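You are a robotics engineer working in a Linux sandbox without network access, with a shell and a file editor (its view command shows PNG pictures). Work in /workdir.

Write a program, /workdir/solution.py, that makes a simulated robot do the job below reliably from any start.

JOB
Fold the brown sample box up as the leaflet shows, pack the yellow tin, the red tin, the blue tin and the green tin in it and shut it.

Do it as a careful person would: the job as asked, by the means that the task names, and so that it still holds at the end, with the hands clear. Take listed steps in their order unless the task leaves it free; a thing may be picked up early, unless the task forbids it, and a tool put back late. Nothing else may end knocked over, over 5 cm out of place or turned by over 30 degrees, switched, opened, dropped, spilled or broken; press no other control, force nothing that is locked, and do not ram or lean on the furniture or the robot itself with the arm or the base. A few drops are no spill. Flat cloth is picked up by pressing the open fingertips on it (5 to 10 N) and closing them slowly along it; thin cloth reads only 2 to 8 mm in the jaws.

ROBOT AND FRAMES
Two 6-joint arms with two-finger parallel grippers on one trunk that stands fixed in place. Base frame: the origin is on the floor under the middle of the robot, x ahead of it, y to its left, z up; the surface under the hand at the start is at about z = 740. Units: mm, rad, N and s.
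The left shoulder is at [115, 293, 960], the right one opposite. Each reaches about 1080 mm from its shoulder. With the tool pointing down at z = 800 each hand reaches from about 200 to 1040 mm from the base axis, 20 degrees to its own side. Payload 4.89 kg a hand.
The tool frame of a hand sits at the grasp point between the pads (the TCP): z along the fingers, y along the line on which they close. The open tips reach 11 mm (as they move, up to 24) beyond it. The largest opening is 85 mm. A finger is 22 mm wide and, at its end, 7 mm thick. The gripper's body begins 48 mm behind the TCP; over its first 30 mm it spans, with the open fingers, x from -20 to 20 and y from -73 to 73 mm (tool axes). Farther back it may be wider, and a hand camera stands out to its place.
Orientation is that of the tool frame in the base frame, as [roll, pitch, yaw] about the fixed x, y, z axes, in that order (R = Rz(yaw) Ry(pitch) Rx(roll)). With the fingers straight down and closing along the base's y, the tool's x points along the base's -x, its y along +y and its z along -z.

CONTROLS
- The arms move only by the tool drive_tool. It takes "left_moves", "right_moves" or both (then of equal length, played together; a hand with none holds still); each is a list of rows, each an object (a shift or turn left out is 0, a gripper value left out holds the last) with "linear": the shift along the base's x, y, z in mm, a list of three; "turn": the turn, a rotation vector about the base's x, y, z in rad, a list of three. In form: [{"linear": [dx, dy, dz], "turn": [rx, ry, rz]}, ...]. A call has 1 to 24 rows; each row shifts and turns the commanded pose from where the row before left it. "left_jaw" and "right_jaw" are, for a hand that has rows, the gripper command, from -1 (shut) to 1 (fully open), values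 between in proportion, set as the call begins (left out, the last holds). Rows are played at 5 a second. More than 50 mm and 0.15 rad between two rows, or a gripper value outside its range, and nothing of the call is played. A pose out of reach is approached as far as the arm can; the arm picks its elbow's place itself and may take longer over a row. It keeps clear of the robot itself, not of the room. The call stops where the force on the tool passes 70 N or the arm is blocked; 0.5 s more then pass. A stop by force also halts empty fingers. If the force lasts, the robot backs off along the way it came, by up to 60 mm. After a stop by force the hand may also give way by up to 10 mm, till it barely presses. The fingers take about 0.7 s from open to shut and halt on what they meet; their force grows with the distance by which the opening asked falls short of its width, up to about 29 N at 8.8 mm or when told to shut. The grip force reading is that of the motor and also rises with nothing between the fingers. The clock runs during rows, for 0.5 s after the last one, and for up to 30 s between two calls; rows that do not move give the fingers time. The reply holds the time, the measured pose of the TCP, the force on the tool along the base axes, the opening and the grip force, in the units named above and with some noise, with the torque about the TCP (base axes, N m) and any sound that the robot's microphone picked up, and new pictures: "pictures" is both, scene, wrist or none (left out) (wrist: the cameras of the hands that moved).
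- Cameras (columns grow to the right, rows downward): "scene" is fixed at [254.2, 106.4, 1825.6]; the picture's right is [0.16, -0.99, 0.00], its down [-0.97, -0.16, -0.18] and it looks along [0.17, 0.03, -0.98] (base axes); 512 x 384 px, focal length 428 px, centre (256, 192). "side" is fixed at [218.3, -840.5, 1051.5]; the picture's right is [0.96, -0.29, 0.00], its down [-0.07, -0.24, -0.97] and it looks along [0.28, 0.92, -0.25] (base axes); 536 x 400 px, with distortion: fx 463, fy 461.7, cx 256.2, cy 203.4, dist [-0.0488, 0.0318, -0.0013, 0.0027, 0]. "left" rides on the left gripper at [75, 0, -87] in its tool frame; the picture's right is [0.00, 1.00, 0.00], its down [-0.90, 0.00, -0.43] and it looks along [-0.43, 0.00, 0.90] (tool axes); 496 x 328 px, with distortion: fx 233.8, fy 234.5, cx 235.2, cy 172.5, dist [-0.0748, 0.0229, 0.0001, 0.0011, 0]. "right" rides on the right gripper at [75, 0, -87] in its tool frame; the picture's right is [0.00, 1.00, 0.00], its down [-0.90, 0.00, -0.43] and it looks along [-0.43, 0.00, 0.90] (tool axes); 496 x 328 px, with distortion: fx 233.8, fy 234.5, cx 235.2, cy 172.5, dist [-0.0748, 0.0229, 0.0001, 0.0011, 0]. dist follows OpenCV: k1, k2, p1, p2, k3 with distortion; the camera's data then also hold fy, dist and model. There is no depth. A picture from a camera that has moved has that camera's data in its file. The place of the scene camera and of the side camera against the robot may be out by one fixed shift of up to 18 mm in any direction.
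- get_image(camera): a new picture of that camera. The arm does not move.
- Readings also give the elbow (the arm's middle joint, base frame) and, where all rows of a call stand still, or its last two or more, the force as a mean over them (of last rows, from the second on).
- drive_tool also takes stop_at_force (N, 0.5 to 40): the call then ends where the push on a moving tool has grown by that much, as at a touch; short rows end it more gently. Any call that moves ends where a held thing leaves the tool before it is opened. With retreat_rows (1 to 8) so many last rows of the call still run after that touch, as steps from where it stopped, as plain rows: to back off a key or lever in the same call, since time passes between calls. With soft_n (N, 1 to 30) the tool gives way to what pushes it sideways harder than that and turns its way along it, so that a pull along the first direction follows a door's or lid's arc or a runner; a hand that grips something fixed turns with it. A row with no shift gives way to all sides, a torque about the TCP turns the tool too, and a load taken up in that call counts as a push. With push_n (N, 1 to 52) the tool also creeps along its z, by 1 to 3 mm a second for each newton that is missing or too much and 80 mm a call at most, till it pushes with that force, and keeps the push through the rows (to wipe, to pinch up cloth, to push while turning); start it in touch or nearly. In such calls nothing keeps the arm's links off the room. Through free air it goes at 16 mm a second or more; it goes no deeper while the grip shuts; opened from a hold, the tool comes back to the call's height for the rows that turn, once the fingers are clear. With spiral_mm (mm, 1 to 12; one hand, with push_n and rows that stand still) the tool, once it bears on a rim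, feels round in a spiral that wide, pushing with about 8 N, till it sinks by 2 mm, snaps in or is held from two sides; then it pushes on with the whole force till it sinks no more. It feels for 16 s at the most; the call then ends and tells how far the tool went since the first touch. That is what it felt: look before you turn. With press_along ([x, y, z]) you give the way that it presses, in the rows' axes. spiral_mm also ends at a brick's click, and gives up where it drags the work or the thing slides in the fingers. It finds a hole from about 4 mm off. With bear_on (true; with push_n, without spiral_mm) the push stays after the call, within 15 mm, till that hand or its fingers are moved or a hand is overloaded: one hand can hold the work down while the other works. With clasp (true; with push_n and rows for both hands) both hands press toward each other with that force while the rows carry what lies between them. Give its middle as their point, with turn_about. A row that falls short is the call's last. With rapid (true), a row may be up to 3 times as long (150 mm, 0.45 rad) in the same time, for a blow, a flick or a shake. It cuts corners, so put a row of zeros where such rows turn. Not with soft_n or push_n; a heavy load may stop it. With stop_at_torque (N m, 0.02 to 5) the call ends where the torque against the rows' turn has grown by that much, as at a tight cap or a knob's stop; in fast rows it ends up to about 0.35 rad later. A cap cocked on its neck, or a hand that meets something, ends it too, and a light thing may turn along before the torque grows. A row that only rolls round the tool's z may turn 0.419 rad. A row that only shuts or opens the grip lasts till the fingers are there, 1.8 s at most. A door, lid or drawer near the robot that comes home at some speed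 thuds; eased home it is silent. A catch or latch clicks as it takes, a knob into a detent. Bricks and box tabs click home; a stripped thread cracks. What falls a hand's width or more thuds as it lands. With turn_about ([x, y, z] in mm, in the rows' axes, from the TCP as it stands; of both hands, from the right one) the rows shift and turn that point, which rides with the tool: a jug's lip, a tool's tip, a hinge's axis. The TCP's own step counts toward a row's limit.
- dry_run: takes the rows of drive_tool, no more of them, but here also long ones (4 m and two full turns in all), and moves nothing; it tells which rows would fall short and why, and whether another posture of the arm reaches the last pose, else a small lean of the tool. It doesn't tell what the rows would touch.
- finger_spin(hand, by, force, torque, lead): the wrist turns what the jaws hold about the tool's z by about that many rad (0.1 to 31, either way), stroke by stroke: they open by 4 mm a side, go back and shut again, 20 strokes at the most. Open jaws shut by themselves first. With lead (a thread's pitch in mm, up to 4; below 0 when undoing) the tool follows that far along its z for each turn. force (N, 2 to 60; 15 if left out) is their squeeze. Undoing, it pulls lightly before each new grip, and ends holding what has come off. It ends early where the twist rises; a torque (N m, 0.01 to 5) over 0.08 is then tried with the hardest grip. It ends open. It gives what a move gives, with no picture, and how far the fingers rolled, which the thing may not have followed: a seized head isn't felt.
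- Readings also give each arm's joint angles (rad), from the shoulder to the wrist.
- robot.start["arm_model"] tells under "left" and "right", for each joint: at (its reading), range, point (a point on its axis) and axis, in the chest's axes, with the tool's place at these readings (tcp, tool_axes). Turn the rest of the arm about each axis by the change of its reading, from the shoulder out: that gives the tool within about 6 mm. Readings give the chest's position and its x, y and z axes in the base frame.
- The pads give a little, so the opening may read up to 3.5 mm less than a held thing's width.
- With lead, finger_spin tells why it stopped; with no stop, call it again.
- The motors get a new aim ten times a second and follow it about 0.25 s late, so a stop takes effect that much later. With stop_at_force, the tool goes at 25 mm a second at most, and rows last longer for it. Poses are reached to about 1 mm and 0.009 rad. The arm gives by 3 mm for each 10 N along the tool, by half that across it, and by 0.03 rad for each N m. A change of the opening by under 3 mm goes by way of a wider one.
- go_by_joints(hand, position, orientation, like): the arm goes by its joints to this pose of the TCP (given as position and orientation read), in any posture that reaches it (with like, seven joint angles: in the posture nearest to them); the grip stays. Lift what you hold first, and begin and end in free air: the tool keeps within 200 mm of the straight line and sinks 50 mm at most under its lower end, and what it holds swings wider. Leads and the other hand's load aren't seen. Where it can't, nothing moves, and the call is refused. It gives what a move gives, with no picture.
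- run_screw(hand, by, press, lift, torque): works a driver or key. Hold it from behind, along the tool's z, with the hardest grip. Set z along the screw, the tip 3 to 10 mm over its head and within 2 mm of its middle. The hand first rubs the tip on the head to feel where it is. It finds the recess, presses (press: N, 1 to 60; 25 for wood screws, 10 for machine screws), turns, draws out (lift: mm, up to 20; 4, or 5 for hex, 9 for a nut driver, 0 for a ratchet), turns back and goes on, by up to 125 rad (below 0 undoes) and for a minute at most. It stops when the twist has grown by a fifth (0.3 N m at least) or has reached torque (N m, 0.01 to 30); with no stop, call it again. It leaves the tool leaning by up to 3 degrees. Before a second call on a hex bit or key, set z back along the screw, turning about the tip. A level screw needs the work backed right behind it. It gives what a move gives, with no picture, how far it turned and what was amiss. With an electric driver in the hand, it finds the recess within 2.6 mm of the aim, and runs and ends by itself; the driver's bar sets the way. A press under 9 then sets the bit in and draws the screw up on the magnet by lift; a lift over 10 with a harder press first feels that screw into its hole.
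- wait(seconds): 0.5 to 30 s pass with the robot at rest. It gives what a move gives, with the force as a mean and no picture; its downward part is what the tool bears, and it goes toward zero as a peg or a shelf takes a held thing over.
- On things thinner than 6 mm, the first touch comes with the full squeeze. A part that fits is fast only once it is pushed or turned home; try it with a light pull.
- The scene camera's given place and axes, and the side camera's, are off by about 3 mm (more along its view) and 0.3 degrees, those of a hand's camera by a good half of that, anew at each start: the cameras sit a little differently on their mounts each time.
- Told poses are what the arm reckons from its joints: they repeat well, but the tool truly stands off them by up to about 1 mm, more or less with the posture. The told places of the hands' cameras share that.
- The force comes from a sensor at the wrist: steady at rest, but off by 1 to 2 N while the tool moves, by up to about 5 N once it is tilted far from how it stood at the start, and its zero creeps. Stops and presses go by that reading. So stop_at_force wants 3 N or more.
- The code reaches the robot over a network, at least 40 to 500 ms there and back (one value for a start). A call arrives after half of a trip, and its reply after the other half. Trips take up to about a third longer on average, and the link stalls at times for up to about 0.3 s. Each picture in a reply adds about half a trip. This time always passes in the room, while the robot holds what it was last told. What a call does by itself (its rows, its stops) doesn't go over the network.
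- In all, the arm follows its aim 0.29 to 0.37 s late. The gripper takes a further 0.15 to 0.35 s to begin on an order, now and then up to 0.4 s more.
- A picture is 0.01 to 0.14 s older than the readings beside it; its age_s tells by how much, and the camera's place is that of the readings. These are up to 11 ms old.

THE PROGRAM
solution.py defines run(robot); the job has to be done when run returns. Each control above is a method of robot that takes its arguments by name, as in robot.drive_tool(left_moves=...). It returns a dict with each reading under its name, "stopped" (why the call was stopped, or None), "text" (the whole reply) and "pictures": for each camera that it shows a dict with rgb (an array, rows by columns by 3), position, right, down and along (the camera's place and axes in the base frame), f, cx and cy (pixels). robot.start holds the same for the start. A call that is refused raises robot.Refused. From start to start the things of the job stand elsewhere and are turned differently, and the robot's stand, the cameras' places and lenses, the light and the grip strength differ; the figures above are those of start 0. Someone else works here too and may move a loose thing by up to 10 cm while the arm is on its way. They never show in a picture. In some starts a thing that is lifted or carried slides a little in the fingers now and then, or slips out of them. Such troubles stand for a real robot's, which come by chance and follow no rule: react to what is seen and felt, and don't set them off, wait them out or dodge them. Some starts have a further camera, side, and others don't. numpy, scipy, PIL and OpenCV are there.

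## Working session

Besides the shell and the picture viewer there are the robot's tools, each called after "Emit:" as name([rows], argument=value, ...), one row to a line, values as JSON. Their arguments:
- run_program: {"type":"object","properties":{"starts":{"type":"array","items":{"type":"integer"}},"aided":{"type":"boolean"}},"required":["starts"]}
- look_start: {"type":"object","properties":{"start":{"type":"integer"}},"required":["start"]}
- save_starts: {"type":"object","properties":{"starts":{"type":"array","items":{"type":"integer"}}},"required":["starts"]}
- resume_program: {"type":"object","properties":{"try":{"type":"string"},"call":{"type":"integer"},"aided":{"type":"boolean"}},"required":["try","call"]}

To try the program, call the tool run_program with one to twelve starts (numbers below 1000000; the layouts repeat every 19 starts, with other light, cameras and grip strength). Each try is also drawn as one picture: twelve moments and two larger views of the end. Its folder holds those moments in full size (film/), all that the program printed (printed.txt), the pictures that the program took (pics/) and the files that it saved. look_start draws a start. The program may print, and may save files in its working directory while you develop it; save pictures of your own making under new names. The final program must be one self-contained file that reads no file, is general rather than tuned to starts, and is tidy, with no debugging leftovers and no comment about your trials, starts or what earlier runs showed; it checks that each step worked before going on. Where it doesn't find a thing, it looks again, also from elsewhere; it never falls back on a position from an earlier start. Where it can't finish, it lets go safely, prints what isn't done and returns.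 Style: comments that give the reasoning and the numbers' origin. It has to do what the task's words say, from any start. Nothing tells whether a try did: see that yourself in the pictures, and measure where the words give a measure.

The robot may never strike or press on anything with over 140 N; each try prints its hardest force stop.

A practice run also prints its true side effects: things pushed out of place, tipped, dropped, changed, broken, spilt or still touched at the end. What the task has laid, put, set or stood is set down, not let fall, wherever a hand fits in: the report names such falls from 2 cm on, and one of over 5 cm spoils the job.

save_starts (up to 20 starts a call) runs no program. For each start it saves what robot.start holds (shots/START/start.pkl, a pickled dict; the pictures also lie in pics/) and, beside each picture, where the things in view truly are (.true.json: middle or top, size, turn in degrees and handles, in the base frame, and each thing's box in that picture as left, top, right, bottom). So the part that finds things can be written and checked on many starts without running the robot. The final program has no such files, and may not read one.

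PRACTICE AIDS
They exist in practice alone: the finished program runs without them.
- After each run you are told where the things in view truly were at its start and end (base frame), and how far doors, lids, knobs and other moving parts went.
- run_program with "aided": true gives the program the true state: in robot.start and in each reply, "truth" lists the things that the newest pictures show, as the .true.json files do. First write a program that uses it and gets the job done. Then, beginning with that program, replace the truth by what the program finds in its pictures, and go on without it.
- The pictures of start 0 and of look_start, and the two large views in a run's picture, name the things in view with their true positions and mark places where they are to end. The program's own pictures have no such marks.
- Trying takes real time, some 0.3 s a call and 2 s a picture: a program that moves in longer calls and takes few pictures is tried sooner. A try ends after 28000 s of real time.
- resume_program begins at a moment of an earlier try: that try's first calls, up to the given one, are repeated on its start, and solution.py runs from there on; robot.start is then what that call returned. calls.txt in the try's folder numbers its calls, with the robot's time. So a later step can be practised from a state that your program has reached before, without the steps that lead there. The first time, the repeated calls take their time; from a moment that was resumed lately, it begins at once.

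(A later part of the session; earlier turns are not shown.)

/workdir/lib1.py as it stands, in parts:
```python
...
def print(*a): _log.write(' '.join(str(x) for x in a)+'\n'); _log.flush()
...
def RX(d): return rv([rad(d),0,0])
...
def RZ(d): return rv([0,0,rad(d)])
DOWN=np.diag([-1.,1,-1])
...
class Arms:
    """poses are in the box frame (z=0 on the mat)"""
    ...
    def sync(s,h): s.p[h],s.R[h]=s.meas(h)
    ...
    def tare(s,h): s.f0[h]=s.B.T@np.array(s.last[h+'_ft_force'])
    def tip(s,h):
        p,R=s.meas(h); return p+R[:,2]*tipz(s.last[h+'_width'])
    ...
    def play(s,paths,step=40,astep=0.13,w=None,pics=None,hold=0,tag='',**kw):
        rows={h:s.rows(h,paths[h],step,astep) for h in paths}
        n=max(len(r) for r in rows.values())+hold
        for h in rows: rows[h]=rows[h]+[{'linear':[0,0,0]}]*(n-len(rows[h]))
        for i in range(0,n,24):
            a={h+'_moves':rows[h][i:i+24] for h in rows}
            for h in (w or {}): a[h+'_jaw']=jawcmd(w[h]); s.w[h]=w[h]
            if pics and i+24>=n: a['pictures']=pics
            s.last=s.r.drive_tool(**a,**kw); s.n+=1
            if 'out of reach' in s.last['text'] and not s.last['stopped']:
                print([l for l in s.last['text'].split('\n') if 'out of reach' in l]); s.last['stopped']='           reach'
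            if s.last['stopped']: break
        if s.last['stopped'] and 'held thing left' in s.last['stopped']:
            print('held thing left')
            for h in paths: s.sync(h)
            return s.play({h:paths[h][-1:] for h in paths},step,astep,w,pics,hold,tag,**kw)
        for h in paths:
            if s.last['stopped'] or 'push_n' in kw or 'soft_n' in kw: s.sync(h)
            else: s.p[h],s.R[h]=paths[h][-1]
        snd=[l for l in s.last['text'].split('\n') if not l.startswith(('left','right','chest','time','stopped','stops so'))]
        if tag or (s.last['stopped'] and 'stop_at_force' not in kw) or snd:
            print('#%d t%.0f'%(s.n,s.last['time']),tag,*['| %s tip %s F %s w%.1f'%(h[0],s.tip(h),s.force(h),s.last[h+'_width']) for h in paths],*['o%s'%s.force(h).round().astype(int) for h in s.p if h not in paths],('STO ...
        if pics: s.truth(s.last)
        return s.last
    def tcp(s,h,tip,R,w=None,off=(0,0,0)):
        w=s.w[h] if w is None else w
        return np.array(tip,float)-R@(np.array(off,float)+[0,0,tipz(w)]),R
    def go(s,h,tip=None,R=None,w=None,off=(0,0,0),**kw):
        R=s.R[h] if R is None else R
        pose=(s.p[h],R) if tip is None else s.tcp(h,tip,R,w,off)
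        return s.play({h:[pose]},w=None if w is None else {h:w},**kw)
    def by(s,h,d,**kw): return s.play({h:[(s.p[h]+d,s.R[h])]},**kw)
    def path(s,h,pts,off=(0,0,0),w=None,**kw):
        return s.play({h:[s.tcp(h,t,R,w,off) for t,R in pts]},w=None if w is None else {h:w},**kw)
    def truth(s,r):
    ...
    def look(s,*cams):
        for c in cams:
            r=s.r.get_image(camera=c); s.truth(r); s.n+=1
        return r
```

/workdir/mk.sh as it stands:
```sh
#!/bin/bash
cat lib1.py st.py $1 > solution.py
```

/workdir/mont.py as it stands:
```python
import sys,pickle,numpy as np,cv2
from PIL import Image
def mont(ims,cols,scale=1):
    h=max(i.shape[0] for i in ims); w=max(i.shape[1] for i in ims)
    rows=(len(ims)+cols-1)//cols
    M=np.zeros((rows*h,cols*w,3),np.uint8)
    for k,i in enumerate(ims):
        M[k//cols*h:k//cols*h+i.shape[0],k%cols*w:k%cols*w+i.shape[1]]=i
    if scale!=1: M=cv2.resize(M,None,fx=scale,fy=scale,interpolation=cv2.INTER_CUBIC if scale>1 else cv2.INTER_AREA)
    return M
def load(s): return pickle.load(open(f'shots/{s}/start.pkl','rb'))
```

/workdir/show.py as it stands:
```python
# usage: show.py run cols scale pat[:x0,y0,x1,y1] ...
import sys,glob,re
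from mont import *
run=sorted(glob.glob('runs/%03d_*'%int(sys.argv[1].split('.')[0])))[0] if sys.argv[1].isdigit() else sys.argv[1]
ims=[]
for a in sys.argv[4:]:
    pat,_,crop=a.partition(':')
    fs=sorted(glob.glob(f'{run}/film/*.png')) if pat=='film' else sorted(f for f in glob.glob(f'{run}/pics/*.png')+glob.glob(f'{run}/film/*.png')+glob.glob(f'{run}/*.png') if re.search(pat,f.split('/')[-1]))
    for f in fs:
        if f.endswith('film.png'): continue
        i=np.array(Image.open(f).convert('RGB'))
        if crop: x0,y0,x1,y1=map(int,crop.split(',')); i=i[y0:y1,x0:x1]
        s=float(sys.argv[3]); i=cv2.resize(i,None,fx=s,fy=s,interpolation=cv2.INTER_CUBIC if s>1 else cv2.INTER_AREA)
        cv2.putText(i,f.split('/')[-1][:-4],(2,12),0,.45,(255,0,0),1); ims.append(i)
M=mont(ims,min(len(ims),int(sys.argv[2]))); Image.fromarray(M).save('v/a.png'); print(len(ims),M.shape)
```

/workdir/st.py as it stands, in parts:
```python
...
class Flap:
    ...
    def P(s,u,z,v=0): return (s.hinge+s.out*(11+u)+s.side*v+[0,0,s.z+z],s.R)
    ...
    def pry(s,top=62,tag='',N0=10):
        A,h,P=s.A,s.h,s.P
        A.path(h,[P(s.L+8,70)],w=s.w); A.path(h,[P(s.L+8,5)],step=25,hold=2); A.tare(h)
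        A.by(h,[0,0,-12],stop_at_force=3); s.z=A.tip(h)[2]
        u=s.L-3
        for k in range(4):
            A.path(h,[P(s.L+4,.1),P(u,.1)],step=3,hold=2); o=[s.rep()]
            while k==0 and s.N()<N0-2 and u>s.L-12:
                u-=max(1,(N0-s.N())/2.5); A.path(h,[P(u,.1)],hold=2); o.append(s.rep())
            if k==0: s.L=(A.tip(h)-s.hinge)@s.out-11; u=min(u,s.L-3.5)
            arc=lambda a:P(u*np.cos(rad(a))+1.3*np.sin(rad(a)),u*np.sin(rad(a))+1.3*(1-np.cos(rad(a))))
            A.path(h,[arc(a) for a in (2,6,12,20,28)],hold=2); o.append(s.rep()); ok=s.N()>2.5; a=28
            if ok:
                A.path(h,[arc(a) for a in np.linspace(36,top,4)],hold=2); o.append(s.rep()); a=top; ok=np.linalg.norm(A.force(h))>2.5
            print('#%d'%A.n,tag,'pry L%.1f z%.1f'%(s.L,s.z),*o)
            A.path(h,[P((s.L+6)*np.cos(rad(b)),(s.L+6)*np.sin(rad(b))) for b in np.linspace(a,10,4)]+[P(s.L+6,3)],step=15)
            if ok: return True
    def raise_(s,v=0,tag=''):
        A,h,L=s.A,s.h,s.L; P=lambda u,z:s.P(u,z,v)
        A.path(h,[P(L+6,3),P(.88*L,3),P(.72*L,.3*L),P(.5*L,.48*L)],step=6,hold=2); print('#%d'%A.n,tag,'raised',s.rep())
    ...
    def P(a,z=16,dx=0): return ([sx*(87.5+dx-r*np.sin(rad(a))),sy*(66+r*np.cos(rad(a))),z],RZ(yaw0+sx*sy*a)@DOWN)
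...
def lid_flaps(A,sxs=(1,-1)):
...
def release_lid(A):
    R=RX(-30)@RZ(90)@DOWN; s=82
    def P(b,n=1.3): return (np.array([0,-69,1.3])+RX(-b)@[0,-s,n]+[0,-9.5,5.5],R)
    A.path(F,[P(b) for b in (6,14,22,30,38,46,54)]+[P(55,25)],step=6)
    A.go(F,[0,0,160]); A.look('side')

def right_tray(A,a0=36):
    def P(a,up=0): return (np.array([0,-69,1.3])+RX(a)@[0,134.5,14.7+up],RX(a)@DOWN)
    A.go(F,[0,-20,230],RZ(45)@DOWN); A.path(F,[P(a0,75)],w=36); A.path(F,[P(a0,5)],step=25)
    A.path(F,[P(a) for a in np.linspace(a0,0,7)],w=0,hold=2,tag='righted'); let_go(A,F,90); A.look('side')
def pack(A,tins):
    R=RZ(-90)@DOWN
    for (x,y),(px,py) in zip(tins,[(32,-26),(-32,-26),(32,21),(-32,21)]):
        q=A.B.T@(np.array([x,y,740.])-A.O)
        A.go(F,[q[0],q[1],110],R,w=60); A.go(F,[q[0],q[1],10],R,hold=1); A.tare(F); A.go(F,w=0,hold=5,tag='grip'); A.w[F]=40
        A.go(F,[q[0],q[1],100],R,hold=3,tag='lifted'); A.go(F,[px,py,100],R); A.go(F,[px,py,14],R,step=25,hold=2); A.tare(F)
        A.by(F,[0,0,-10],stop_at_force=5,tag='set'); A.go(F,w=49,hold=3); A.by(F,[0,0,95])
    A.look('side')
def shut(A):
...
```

View /workdir/v/a.png

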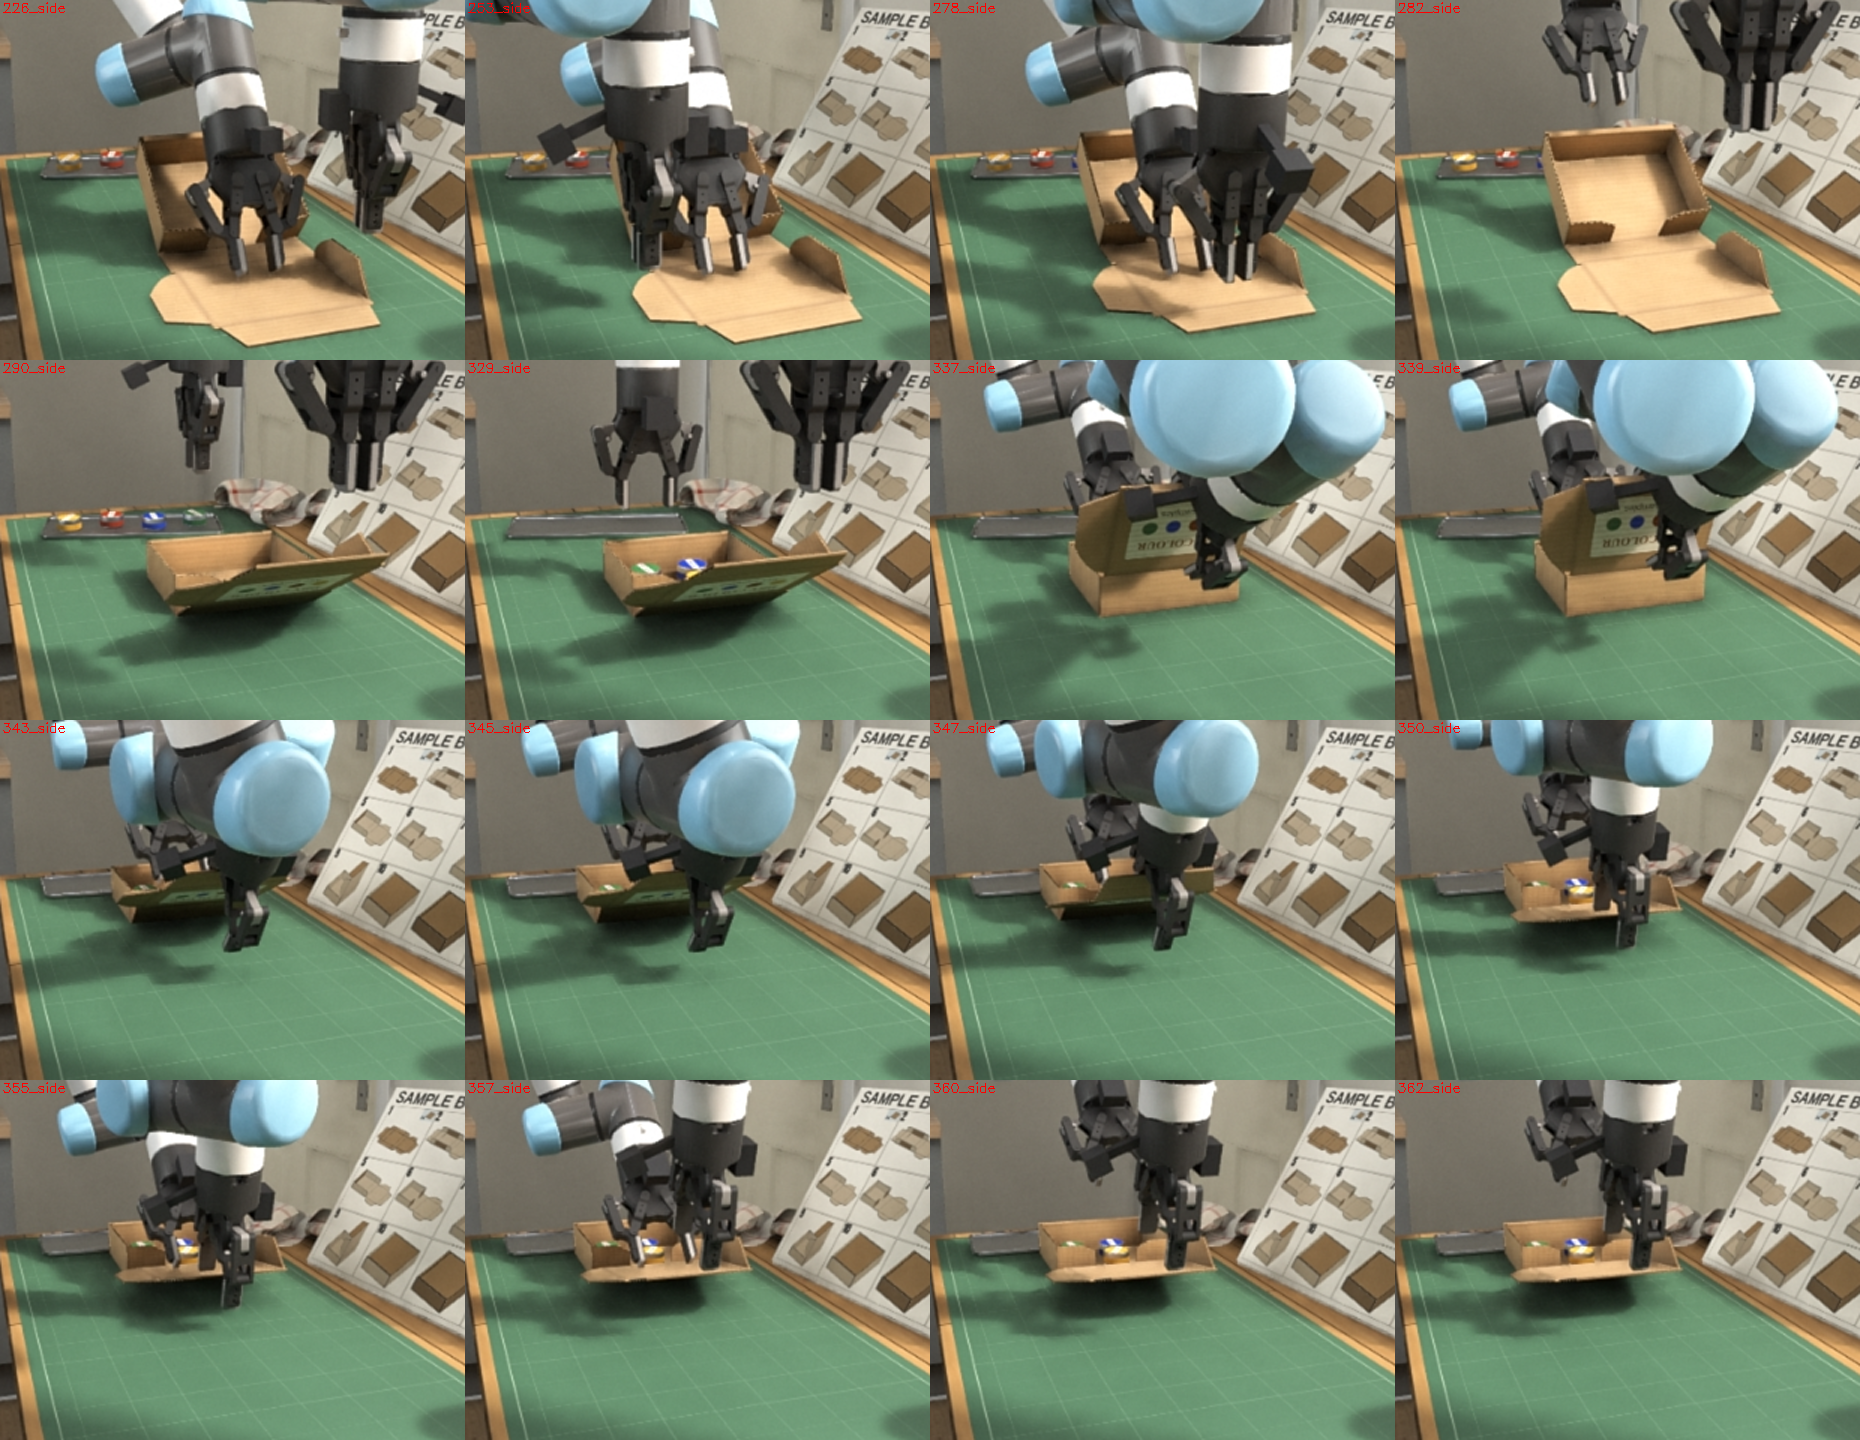

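```bash
cd /workdir
python - <<'E'
s=open('st.py').read()
s=s.replace("A.path(h,[P(s.L+8,5)],step=25,hold=2); A.tare(h)\n        A.by(h,[0,0,-12],stop_at_force=3); s.z=A.tip(h)[2]","A.path(h,[P(s.L+8,12),P(s.L+8,6),P(s.L+8,3)],step=25,hold=2); A.tare(h)\n        A.by(h,[0,0,-7],step=.6,stop_at_force=3,tag='touch'); s.z=A.tip(h)[2]; A.by(h,[0,0,1])")
s=s.replace("P(s.L+4,.1),P(u,.1)","P(s.L+4,.3),P(u,.3)").replace("P(u,.1)","P(u,.3)")
s=s.replace("            if ok: return True\n","            if ok: return True\n            if k==1: raise RuntimeError('pry')\n")
open('st.py','w').write(s)
s=open('lib1.py').read()
s=s.replace("        if pics: s.truth(s.last)\n","        if pics: s.truth(s.last)\n        if 'passed its limit' in str(s.last['stopped']): print(s.last['stopped']); s.look('side'); raise RuntimeError('stop')\n")
open('lib1.py','w').write(s)
E
cat > e5.py <<'E'
def run(robot):
    A=Arms(robot,(480,-50),0); A.w[F]=30; A.w[B]=10
    try:
        lid_flaps(A,(-1,)); release_lid(A); right_tray(A)
        pack(A,[(343,262),(413,264),(478,234),(548,235)])
        shut(A)
    except RuntimeError as e: print(e)
E
./mk.sh e5.py
```

```text
(no output)
```

Emit:
resume_program(try="025_start0", call=186, aided=true)

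```text
start 0: the program ran to its end; ended at 585 s after 109 calls; force stops 0; side effects: sample box lid is still touched; picture: runs/029_start0/film.png
truly, at the start (base frame, mm): brown sample box middle [468.0, -100.0, 741.0], turned 173.0 degrees; yellow tin middle [343.0, 262.0, 754.0], turned -122.0 degrees; brown sample box inside top [468.0, -101.0, 743.0], turned 173.0 degrees; red tin middle [413.0, 264.0, 754.0], turned -108.0 degrees; blue tin middle [478.0, 234.0, 754.0], turned -94.0 degrees; green tin middle [548.0, 235.0, 754.0], turned -80.0 degrees; brown sample box left front ear middle [590.0, -19.0, 741.0], turned to -0.0 degrees (shut 90.0, open 0.0); brown sample box front wall middle [480.0, -7.0, 741.0], turned to -0.0 degrees (shut 90.0, open 0.0); brown sample box wall top middle [483.0, 20.0, 741.0], turned to -0.0 degrees (shut 90.0, open 0.0); brown sample box left side middle [578.0, -113.0, 741.0], turned to 0.0 degrees (shut 90.0, open 0.0); brown sample box inner wall middle [487.0, 47.0, 741.0], turned to 0.0 degrees (shut 90.0, open 0.0); sample box leaflet middle [805.0, -105.0, 873.0], turned -83.0 degrees; brown sample box left back ear middle [566.0, -205.0, 741.0], turned to 0.0 degrees (shut 90.0, open 0.0); brown sample box right front ear middle [370.0, 9.0, 741.0], turned to -0.0 degrees (shut 90.0, open 0.0); brown sample box back wall middle [457.0, -192.0, 741.0], turned to -0.0 degrees (shut 90.0, open 0.0); brown sample box right side middle [358.0, -86.0, 741.0], turned to 0.0 degrees (shut 90.0, open 0.0)
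truly, at the end (base frame, mm): brown sample box middle [481.0, -45.0, 741.0], turned 180.0 degrees; blue tin middle [512.0, -25.0, 753.0], turned -94.0 degrees; green tin middle [448.0, -25.0, 753.0], turned -80.0 degrees; brown sample box lid middle [481.0, -85.0, 835.0], turned to 58.2 degrees (shut 90.0, open 0.0); brown sample box lid flap middle [481.0, -26.0, 871.0], turned to 83.2 degrees (shut 90.0, open 0.0); brown sample box back wall middle [481.0, -121.0, 765.0], turned to 74.0 degrees (shut 90.0, open 0.0); brown sample box right lid wing middle [401.0, -69.0, 825.0], turned to 96.7 degrees (shut 90.0, open 0.0); brown sample box left lid wing middle [561.0, -70.0, 825.0], turned to 97.0 degrees (shut 90.0, open 0.0); brown sample box right back ear middle [421.0, -112.0, 766.0], turned to 88.5 degrees (shut 90.0, open 0.0); brown sample box wall top middle [481.0, 21.0, 790.0], turned to 89.5 degrees (shut 90.0, open 0.0); brown sample box front wall middle [481.0, 24.0, 766.0], turned to 89.4 degrees (shut 90.0, open 0.0); brown sample box inner wall middle [481.0, 17.0, 766.0], turned to 89.6 degrees (shut 90.0, open 0.0); brown sample box right side middle [395.0, -45.0, 766.0], turned to 89.5 degrees (shut 90.0, open 0.0); brown sample box left side middle [568.0, -46.0, 766.0], turned to 89.8 degrees (shut 90.0, open 0.0); sample tray middle [446.0, 249.0, 744.0], turned -102.0 degrees; sample box leaflet middle [805.0, -105.0, 873.0], turned -83.0 degrees
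truly, parts that move: brown sample box left front ear turns from 90 (shut) to 0 (open) degrees: -0 at the start, -0 to -0 on the way, -0 at the end; brown sample box front wall turns from 90 (shut) to 0 (open) degrees: -0 at the start, -0 to 89.5 on the way, 89.4 at the end; brown sample box wall top turns from 90 (shut) to 0 (open) degrees: -0 at the start, -0 to 89.6 on the way, 89.5 at the end; brown sample box left side turns from 90 (shut) to 0 (open) degrees: 0 at the start, 0 to 89.9 on the way, 89.8 at the end; brown sample box inner wall turns from 90 (shut) to 0 (open) degrees: 0 at the start, 0 to 94.6 on the way, 89.6 at the end; brown sample box left back ear turns from 90 (shut) to 0 (open) degrees: 0 at the start, 0 to 90.1 on the way, 88.5 at the end; brown sample box right front ear turns from 90 (shut) to 0 (open) degrees: -0 at the start, -0 to -0 on the way, -0 at the end; brown sample box back wall turns from 90 (shut) to 0 (open) degrees: -0 at the start, -0 to 90.5 on the way, 74 at the end
```

```bash
cd /workdir && ./lg | cut -c1-300; python show.py 29 5 1.2 'side:130,100,440,340'
```

```text
runs/029_start0
#5 t390 touch | r tip [-141.5 -183.6 0.4] F [-0.5 0.8 0.9] w10.2 o[-1 0 30] STOP row 9 (right hand): changed by as muc 
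#10 wing pry L38.6 z0.4 u38.7 z0.1 N6.5 Fz0.9; u38.6 z0.1 N9.8 Fz2.4; u36.0 z15.0 N12.0 Fz-0.1; u19.5 z32.1 N5.9 Fz3.5;
#12 raised u21.0 z18.9 N5.4 Fz1.2;
#13 over u-28.9 z6.1 N5.0 Fz12.0;
 T: box [0. -15. 42.] dyaw 0 tilt 36; BW 36 Rw 97 Rbe 87 Lw 97 Lbe 87 Rs 89 Ls 90 WT 86
#19 t420 touch | r tip [0. -304. 0.3] F [0.6 -0.3 1.3] w10.2 o[0 -1 31] STOP row 9 (right hand): changed by as muc 
#23 flap pry L41.7 z0.3 u41.7 z0.6 N12.5 Fz0.4; u37.9 z17.4 N10.6 Fz0.0; u21.4 z35.7 N7.6 Fz6.3;
#25 raised u22.2 z19.9 N3.2 Fz-0.7;
#26 over u-11.7 z27.6 N3.4 Fz-0.2;
 T: box [1. -15. 42.] dyaw 0 tilt 36; BW 36 Fl 62 Rw 97 Rbe 87 Lw 97 Lbe 87 Rs 89 Ls 90 WT 86
held thing left
 T: box [1. -15. 42.] dyaw 0 tilt 36; WT 86 FW 89 IW 94 Rs 89 Ls 90 Rbe 87 Lbe 87 BW 36 Fl 62 Rw 97
#37 t454 righted | l tip [-0.1 65.5 15.2] F [1. -0.7 0.6] w9.6 o[-1 0 -1] 
 T: box [1. 1. 1.] dyaw 0 tilt 0; WT 85 IW 94 FW 89 Rs 89 Ls 90 Fl 62 Rbe 87 Lbe 87 BW 35 Lid -1
#43 t465 grip | l tip [-137.4 312.1 5.9] F [-0.2 0.4 0.2] w40.0 o[0 1 0] 
#44 t467 lifted | l tip [-137. 312.3 99.5] F [-0.9 0.5 -1.2] w40.0 o[-1 0 -1] 
#47 t473 set | l tip [32.4 -25.4 5.2] F [-0.2 -0.7 0.8] w40.0 o[-1 0 -1] STOP row 1 (left hand): changed by as much 
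#52 t483 grip | l tip [-66.8 313.7 6.5] F [0.1 0. 0.4] w40.0 o[-1 0 0] 
#53 t485 lifted | l tip [-66.6 313.6 100.] F [-0.1 0. -0.9] w40.0 o[-1 0 0] 
#56 t491 set | l tip [-31.5 -26.8 5.7] F [-0.3 -0.7 0.5] w40.0 o[0 0 -1] STOP row 1 (left hand): changed by as much 
#61 t501 grip | l tip [-2. 284.5 6.9] F [0. 0.1 2.5] w40.0 o[0 0 0] 
#62 t503 lifted | l tip [-2.2 284.7 99.9] F [0.6 0.6 -1.1] w40.0 o[-1 0 0] 
#65 t509 set | l tip [32.5 22.3 6.] F [-0.3 -0.1 1.] w40.0 o[0 0 -1] STOP row 1 (left hand): changed by as much 
#70 t519 grip | l tip [67.9 283.5 6.5] F [-0.3 0.3 -0.1] w39.7 o[0 0 -1] 
#71 t521 lifted | l tip [68.3 283.7 99.8] F [0.2 0.1 -0.9] w39.7 o[0 0 -1] 
#74 t527 set | l tip [-31.6 19.4 5.4] F [1. 0.5 1.3] w39.7 o[0 0 0] STOP row 1 (left hand): changed by as much 
 T: box [1. 1. 1.] dyaw 0 tilt 0; WT 85 IW 94 Rs 89 FW 89 Rbe 87 Ls 90 BW 35 Fl 62 Lbe 87 Rw 97 Lid -1 Lw 97
#83 t546 bw up | r tip [-0.1 -95.8 85.9] F [-1.2 0. 1.2] w85.1 o[-1 0 22] 
 T: box [1. 1. 2.] dyaw 0 tilt 0; WT 89 Lid 5 FW 89 IW 90 BW 88 Rbe 89 Lbe 89 Rw 97 Lw 97 Fl 62 Rs 89 Ls 90
#85 t549 lid 38 | r tip [0.4 -44.1 62.7] F [-2.3 -0.9 1.6] w85.1 o[-2 0 23] 
 T: box [1. 1. 2.] dyaw 0 tilt 0; WT 90 Lid 48 FW 89 BW 90 IW 90 Fl 62 Rbe 90 Lbe 90 Rw 97 Lw 97 Rs 89 Ls 90
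held thing left
#90 t555 lid 25 | r tip [1. -38.7 57.2] F [-1.2 -0.2 1.7] w85.1 o[0 0 -1] 
 T: box [1. 9. 1.] dyaw -1 tilt 0; BW 90 Lid 58 WT 90 FW 89 Fl 62 Lbe 90 Rbe 90 IW 90 Lw 97 Rw 97 Ls 90 Rs 89
#92 t559 tuck | l tip [0.3 43.3 78.3] F [-0.2 4.3 1.] w60.8 o[-1 -4 1] 
 T: box [1. -1. 1.] dyaw 0 tilt 0; Fl 132 Lid 69 WT 90 BW 84 IW 90 FW 89 Lbe 89 Rbe 89 Lw 97 Rw 97 Ls 90 Rs 89
#94 t561 lid 13 | r tip [1.2 -34. 56.1] F [-3.7 -2.9 15.7] w86.1 | l tip [-0.4 48.3 72.8] F [-0.1 2.4 -9.4] w60.2 
 T: Fl 155 Lid 69 WT 90 BW 90 IW 90 FW 89 Lbe 90 Rbe 90 Lw 97 Rw 97 Ls 90 Rs 89
#97 t565 lid 0 | r tip [1.2 -29.5 39.7] F [-0.6 0. 1.4] w85.1 o[-1 0 0] 
 T: box [1. 3. 1.] dyaw 0 tilt 0; Lid 90 BW 90 Lbe 90 Rbe 90 WT 90 Rw 97 Lw 97 FW 89 Fl 90 Ls 90 Rs 89 IW 90
#101 t569 press | l tip [-0.4 39.7 53.5] F [-1.6 -0.4 10.] w61.1 o[-1 1 0] 
 T: box [1. 3. 1.] dyaw 0 tilt 0; WT 90 Lid 93 IW 90 BW 90 Fl 88 FW 89 Rbe 90 Lbe 90 Rw 97 Lw 97 Rs 90 Ls 90
 T: box [1. 3. 1.] dyaw 0 tilt 0; WT 90 IW 90 Fl 88 FW 89 Lid 93 BW 90 Rw 97 Rbe 90 Lbe 90 Lw 97 Rs 90 Ls 90
 T: box [1. 4. 1.] dyaw 0 tilt 0; Lid 58 Fl 83 BW 74 Rw 97 Lw 97 Rbe 88 Lbe 89 WT 90 FW 89 IW 90 Rs 90 Ls 90
 T: box [1. 5. 1.] dyaw 0 tilt 0; Lid 58 Fl 83 BW 74 Rw 97 Lw 97 Rbe 88 Lbe 88 WT 90 FW 89 IW 90 Rs 90 Ls 90
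16 (1152, 1860, 3)
```

View /workdir/v/a.png

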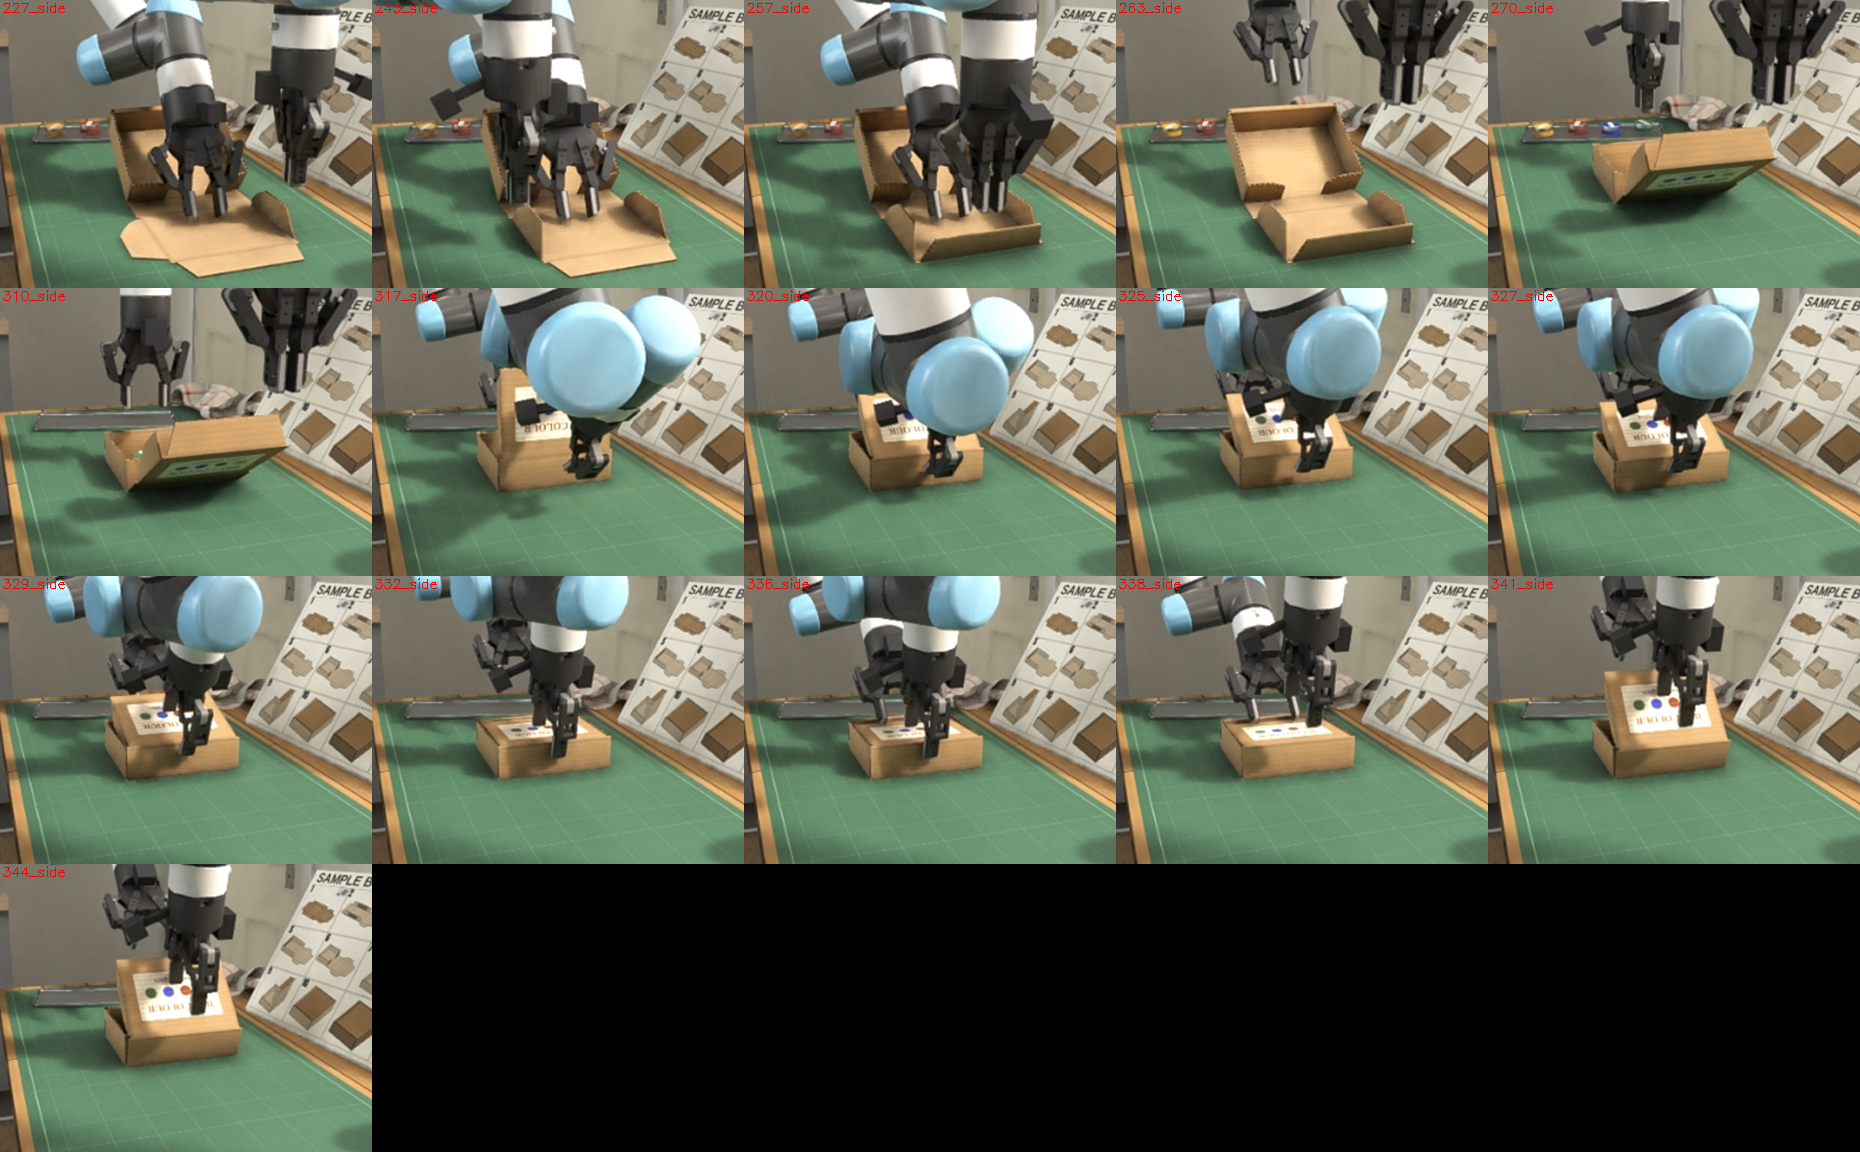

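```bash
cd /workdir
cat > e5.py <<'E'
def run(robot):
    A=Arms(robot,(481,-49),0); A.w[F]=60; A.w[B]=85
    RF=RX(-45)@RZ(-90)@DOWN
    def Lo(b,zl=29): return A.tcp(B,[0,-70.3,zl],RX(90-b)@DOWN,85,(0,-42.5,0))
    def Fc(y,z): return A.tcp(F,[0,y,z],RF,60,(-11,0,0))
    A.by(F,[0,0,14],step=7,hold=1); A.sync(F); A.go(F,[0,115,70],RF)
    A.play({B:[Lo(b) for b in (44,48,52)]},hold=2,tag='lid 25'); A.look('side')
    A.play({F:[Fc(100,95),Fc(72,85),Fc(60,76),Fc(54,70)]},step=8,hold=2,tag='tuck'); A.look('side')
    A.play({B:[Lo(b) for b in (54,56,58,60,62)],F:[Fc(54,70),Fc(54,69),Fc(54,68),Fc(55,68),Fc(57,68)]},hold=2,tag='lid 13'); A.look('side')
    A.play({F:[Fc(110,90)]}); A.look('side')
    A.play({B:[Lo(b) for b in (66,69,72,75,76)]},hold=3,tag='lid 0'); A.look('side')
    A.go(F,[0,40,80],RF); A.go(F,[0,40,66],RF,hold=2); A.tare(F); A.by(F,[0,0,-14],step=2,stop_at_force=8,tag='press'); A.look('side')
    A.by(B,[0,-70,110]); A.look('side'); A.by(F,[0,0,12],step=2); A.by(F,[0,40,80]); A.look('side')
    for k in range(3): A.last=A.r.wait(seconds=20); A.look('side')
    A.look('left','scene')
E
./mk.sh e5.py
```

```text
(no output)
```

Emit:
resume_program(try="029_start0", call=272, aided=true)

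```text
start 0: the program ran to its end; ended at 639 s after 30 calls; force stops 0; side effects: none; picture: runs/030_start0/film.png
truly, at the start (base frame, mm): brown sample box middle [468.0, -100.0, 741.0], turned 173.0 degrees; yellow tin middle [343.0, 262.0, 754.0], turned -122.0 degrees; brown sample box inside top [468.0, -101.0, 743.0], turned 173.0 degrees; red tin middle [413.0, 264.0, 754.0], turned -108.0 degrees; blue tin middle [478.0, 234.0, 754.0], turned -94.0 degrees; green tin middle [548.0, 235.0, 754.0], turned -80.0 degrees; brown sample box left front ear middle [590.0, -19.0, 741.0], turned to -0.0 degrees (shut 90.0, open 0.0); brown sample box front wall middle [480.0, -7.0, 741.0], turned to -0.0 degrees (shut 90.0, open 0.0); brown sample box wall top middle [483.0, 20.0, 741.0], turned to -0.0 degrees (shut 90.0, open 0.0); brown sample box left side middle [578.0, -113.0, 741.0], turned to 0.0 degrees (shut 90.0, open 0.0); brown sample box inner wall middle [487.0, 47.0, 741.0], turned to 0.0 degrees (shut 90.0, open 0.0); sample box leaflet middle [805.0, -105.0, 873.0], turned -83.0 degrees; brown sample box left back ear middle [566.0, -205.0, 741.0], turned to 0.0 degrees (shut 90.0, open 0.0); brown sample box right front ear middle [370.0, 9.0, 741.0], turned to -0.0 degrees (shut 90.0, open 0.0); brown sample box back wall middle [457.0, -192.0, 741.0], turned to -0.0 degrees (shut 90.0, open 0.0); brown sample box right side middle [358.0, -86.0, 741.0], turned to 0.0 degrees (shut 90.0, open 0.0)
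truly, at the end (base frame, mm): brown sample box middle [481.0, -44.0, 741.0], turned 180.0 degrees; brown sample box inside top [481.0, -46.0, 743.0], turned 180.0 degrees; brown sample box wall top middle [481.0, 22.0, 790.0], turned to 89.5 degrees (shut 90.0, open 0.0); brown sample box front wall middle [481.0, 26.0, 766.0], turned to 89.4 degrees (shut 90.0, open 0.0); brown sample box inner wall middle [481.0, 18.0, 766.0], turned to 89.6 degrees (shut 90.0, open 0.0); brown sample box lid flap middle [481.0, 14.0, 763.0], turned to 85.4 degrees (shut 90.0, open 0.0); brown sample box back wall middle [481.0, -114.0, 766.0], turned to 88.5 degrees (shut 90.0, open 0.0); brown sample box right front ear middle [424.0, 22.0, 766.0], turned to 89.6 degrees (shut 90.0, open 0.0); brown sample box lid middle [481.0, -50.0, 786.0], turned to 94.4 degrees (shut 90.0, open 0.0); brown sample box right back ear middle [421.0, -110.0, 766.0], turned to 89.5 degrees (shut 90.0, open 0.0); brown sample box right lid wing middle [401.0, -48.0, 768.0], turned to 97.1 degrees (shut 90.0, open 0.0); brown sample box right side middle [395.0, -44.0, 766.0], turned to 89.6 degrees (shut 90.0, open 0.0); brown sample box left side middle [568.0, -44.0, 766.0], turned to 89.8 degrees (shut 90.0, open 0.0); sample tray middle [446.0, 249.0, 744.0], turned -102.0 degrees; sample box leaflet middle [805.0, -105.0, 873.0], turned -83.0 degrees; checked towel middle [726.0, 243.0, 760.0], its own corners [[769.0, 124.0, 741.0], [818.0, 179.0, 741.0], [619.0, 341.0, 743.0], [737.0, 235.0, 785.0]], 22% lying open
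truly, parts that move: brown sample box left front ear turns from 90 (shut) to 0 (open) degrees: -0 at the start, -0 to -0 on the way, -0 at the end; brown sample box front wall turns from 90 (shut) to 0 (open) degrees: -0 at the start, -0 to 89.5 on the way, 89.4 at the end; brown sample box wall top turns from 90 (shut) to 0 (open) degrees: -0 at the start, -0 to 89.6 on the way, 89.5 at the end; brown sample box left side turns from 90 (shut) to 0 (open) degrees: 0 at the start, 0 to 89.9 on the way, 89.8 at the end; brown sample box inner wall turns from 90 (shut) to 0 (open) degrees: 0 at the start, 0 to 94.6 on the way, 89.6 at the end; brown sample box left back ear turns from 90 (shut) to 0 (open) degrees: 0 at the start, 0 to 90.1 on the way, 89.5 at the end; brown sample box right front ear turns from 90 (shut) to 0 (open) degrees: -0 at the start, -0 to 89.6 on the way, 89.6 at the end; brown sample box back wall turns from 90 (shut) to 0 (open) degrees: -0 at the start, -0 to 90.5 on the way, 88.5 at the end
```

```bash
cd /workdir && ./lg | cut -c1-300
```

```text
runs/030_start0
held thing left
#4 t555 lid 25 | r tip [-0. -37. 55.3] F [-1.2 -0.6 1.8] w85.1 o[2 -1 -1] 
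 T: box [0. 7. 1.] dyaw 0 tilt 0; Lid 62 BW 90 Fl 62 WT 90 Rbe 90 Lbe 90 FW 89 IW 90 Rw 97 Lw 97 Rs 89 Ls 90
#6 t558 tuck | l tip [-0. 62.6 62.4] F [2.1 0.9 0.6] w60.5 o[0 0 1] 
 T: box [0. 2. 1.] dyaw 0 tilt 0; WT 90 Fl 102 Lid 70 BW 85 FW 89 IW 90 Lbe 89 Rbe 89 Lw 97 Rw 97 Ls 90 Rs 89
#8 t561 lid 13 | r tip [0.3 -32.9 51.1] F [-1.1 -1.6 3.6] w86.4 | l tip [0.1 65.8 59.9] F [2. 1. -0.3] w60.5 
 T: box [0. 2. 1.] dyaw 0 tilt 0; Fl 95 WT 90 Lid 78 BW 86 FW 89 Lbe 89 Rbe 89 Lw 97 Rw 97 Ls 90 Rs 89
 T: box [0. 4. 1.] dyaw 0 tilt 0; Lid 79 BW 86 Lbe 89 Rbe 89 WT 90 Fl 93 Lw 97 Rw 97 FW 89 Ls 90 Rs 89
#12 t564 lid 0 | r tip [-0.2 -28.6 39.8] F [0.3 0.9 1.9] w85.1 o[2 -1 0] 
 T: box [0. 5. 1.] dyaw 0 tilt 0; Lid 92 BW 89 Rbe 90 Lbe 90 WT 90 Rw 97 Lw 97 FW 89 IW 90 Fl 88 Rs 89 Ls 90
#16 t569 press | l tip [0.1 40.6 53.8] F [-1.6 -0.3 4.1] w60.5 o[0 0 0] 
 T: box [0. 5. 1.] dyaw 0 tilt 0; WT 90 Lid 94 BW 89 IW 90 Fl 86 FW 89 Rbe 90 Lbe 90 Rw 97 Lw 97 Rs 90 Ls 90
 T: box [0. 5. 1.] dyaw 0 tilt 0; WT 90 IW 90 Fl 86 FW 89 Lid 94 Rw 97 Lw 97 Rs 90 Ls 90 BW 89 Rbe 90 Lbe 90
 T: box [0. 5. 1.] dyaw 0 tilt 0; WT 90 FW 89 IW 90 Fl 85 BW 88 Lid 94 Rbe 90 Lbe 90 Rw 97 Lw 97 Rs 90 Ls 90
 T: box [0. 5. 1.] dyaw 0 tilt 0; WT 90 FW 89 IW 90 Fl 85 BW 88 Lid 94 Rbe 90 Lbe 90 Rw 97 Lw 97 Rs 90 Ls 90
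 T: box [0. 5. 1.] dyaw 0 tilt 0; WT 90 FW 89 IW 90 Fl 85 BW 88 Lid 94 Rbe 90 Lbe 90 Rw 97 Lw 97 Rs 90 Ls 90
 T: box [0. 5. 1.] dyaw 0 tilt 0; WT 90 FW 89 IW 90 Fl 85 BW 88 Lid 94 Rbe 90 Lbe 90 Rw 97 Lw 97 Rs 90 Ls 90
 T: box [0. 5. 1.] dyaw 0 tilt 0; WT 90 FW 89 IW 90 Fl 85 BW 88 Lid 94 Rbe 90 Lbe 90 Rw 97 Lw 97 Rs 90 Ls 90
 T: box [0. 5. 1.] dyaw 0 tilt 0; WT 90 FW 89 IW 90 Fl 85 BW 88 Lid 94 Lbe 90 Rw 97 Lw 97 Rs 90 Ls 90
```

```bash
cd /workdir
python - <<'E'
from mont import *
for s in range(19):
    st=load(s); c=st['pictures']['scene']
    print(s,np.round(st['left_position']),np.round(st['left_orientation'],1),np.round(st['right_position']),np.round(st['right_orientation'],1),np.round(st['chest position']),np.round(c['position']),c['rgb'].shape,st['pictures']['left']['rgb'].shape,round(st['pictures']['left']['f']),'side' in st['pictures'],[k for k in c if k!='rgb'] if s==0 else '')
ims=[load(s)['pictures']['side']['rgb'] for s in range(19) if 'side' in load(s)['pictures']][:6]+[load(s)['pictures']['right']['rgb'] for s in (2,5,7,12,13,17)]
Image.fromarray(mont(ims,3)).save('v/a.png')
E
```

```text
0 [ 573.  497. 1047.] [3.1 0.  3.1] [ 560.  -18. 1049.] [-3.1  0.  -3.1] [ -0.  -0. 960.] [ 254.  106. 1826.] (384, 512, 3) (328, 496, 3) 234 True ['position', 'right', 'down', 'along', 'f', 'cx', 'cy', 'age_s']
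1 [705. 222. 981.] [-3.1  0.   3.1] [ 560. -256. 1044.] [-3.1  0.  -3.1] [ -0.  -0. 960.] [ 358.   18. 1746.] (384, 512, 3) (328, 496, 3) 234 True 
2 [ 534.  379. 1056.] [-3.1  0.  -3.1] [ 598.  -82. 1032.] [-3.1  0.  -3.1] [ -0.  -0. 960.] [ 187.   -2. 1770.] (384, 512, 3) (328, 496, 3) 234 True 
3 [635. 371. 983.] [3.1 0.  3.1] [ 568. -223.  989.] [3.1 0.  3.1] [ -0.  -0. 960.] [ 254.  148. 1814.] (384, 512, 3) (328, 496, 3) 234 True 
4 [ 573.  198. 1074.] [-3.1  0.  -3.1] [ 679. -274.  996.] [3.1 0.  3.1] [  0.  -0. 960.] [  48.  -75. 2139.] (384, 512, 3) (328, 496, 3) 234 True 
5 [ 590.  355. 1043.] [3.1 0.  3.1] [ 552. -101. 1072.] [ 3.1  0.  -3.1] [ -0.   0. 960.] [ 368.  324. 1742.] (384, 512, 3) (328, 496, 3) 234 True 
6 [ 582.  363. 1029.] [ 3.1  0.  -3.1] [ 586. -111. 1034.] [ 3.1  0.  -3.1] [  0.  -0. 960.] [ 139.   35. 1697.] (384, 512, 3) (328, 496, 3) 234 True 
7 [615. 278. 996.] [-3.1  0.   3.1] [ 529. -185.  992.] [3.1 0.  3.1] [ -0.  -0. 960.] [ 205.  170. 2101.] (384, 512, 3) (328, 496, 3) 234 True 
8 [ 565.  350. 1050.] [-3.1  0.  -3.1] [ 547. -122. 1074.] [-3.1 -0.  -3.1] [  0.   0. 960.] [ 158.   54. 1759.] (384, 512, 3) (328, 496, 3) 234 True 
9 [ 523.  374. 1000.] [3.1 0.  3.1] [ 608.  -94. 1034.] [-3.1  0.  -3.1] [  0.   0. 960.] [ 383.  174. 1769.] (384, 512, 3) (328, 496, 3) 234 True 
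10 [ 626.  479. 1018.] [ 3.1 -0.  -3.1] [ 558.  -53. 1060.] [3.1 0.  3.1] [ -0.  -0. 960.] [ 122.   71. 1826.] (384, 512, 3) (328, 496, 3) 234 True 
11 [721. 266. 979.] [ 3.1  0.  -3.1] [ 676. -283. 1076.] [-3.1  0.   3.1] [ -0.  -0. 960.] [ 320.  143. 1782.] (384, 512, 3) (328, 496, 3) 234 True 
12 [ 682.  361. 1015.] [3.1 0.  3.1] [ 537. -161. 1059.] [-3.1  0.   3.1] [ -0.  -0. 960.] [ 260.  107. 1839.] (384, 512, 3) (328, 496, 3) 234 True 
13 [ 632.  236. 1005.] [3.1 0.  3.1] [ 613. -315.  998.] [-3.1  0.  -3.1] [  0.  -0. 960.] [ 210.   24. 1720.] (384, 512, 3) (328, 496, 3) 234 True 
14 [ 591.  448. 1051.] [-3.1  0.   3.1] [ 551. -101. 1007.] [ 3.1 -0.  -3.1] [ -0.   0. 960.] [ 269.  143. 1890.] (384, 512, 3) (328, 496, 3) 234 True 
15 [ 488.  363. 1006.] [-3.1  0.  -3.1] [ 586. -103.  993.] [-3.1 -0.  -3.1] [ -0.   0. 960.] [  71.  -10. 1750.] (384, 512, 3) (328, 496, 3) 234 True 
16 [ 572.  194. 1047.] [ 3.1  0.  -3.1] [ 686. -322. 1041.] [-3.1  0.  -3.1] [  0.  -0. 960.] [ 311. -151. 1762.] (384, 512, 3) (328, 496, 3) 234 True 
17 [ 520.  210. 1064.] [-3.1 -0.   3.1] [ 702. -312. 1028.] [-3.1  0.   3.1] [ -0.  -0. 960.] [ 272.  133. 1812.] (384, 512, 3) (328, 496, 3) 234 True 
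18 [ 687.  268. 1002.] [-3.1  0.  -3.1] [ 534. -169.  983.] [ 3.1  0.  -3.1] [  0.  -0. 960.] [ 141.   51. 2116.] (384, 512, 3) (328, 496, 3) 234 True 
```

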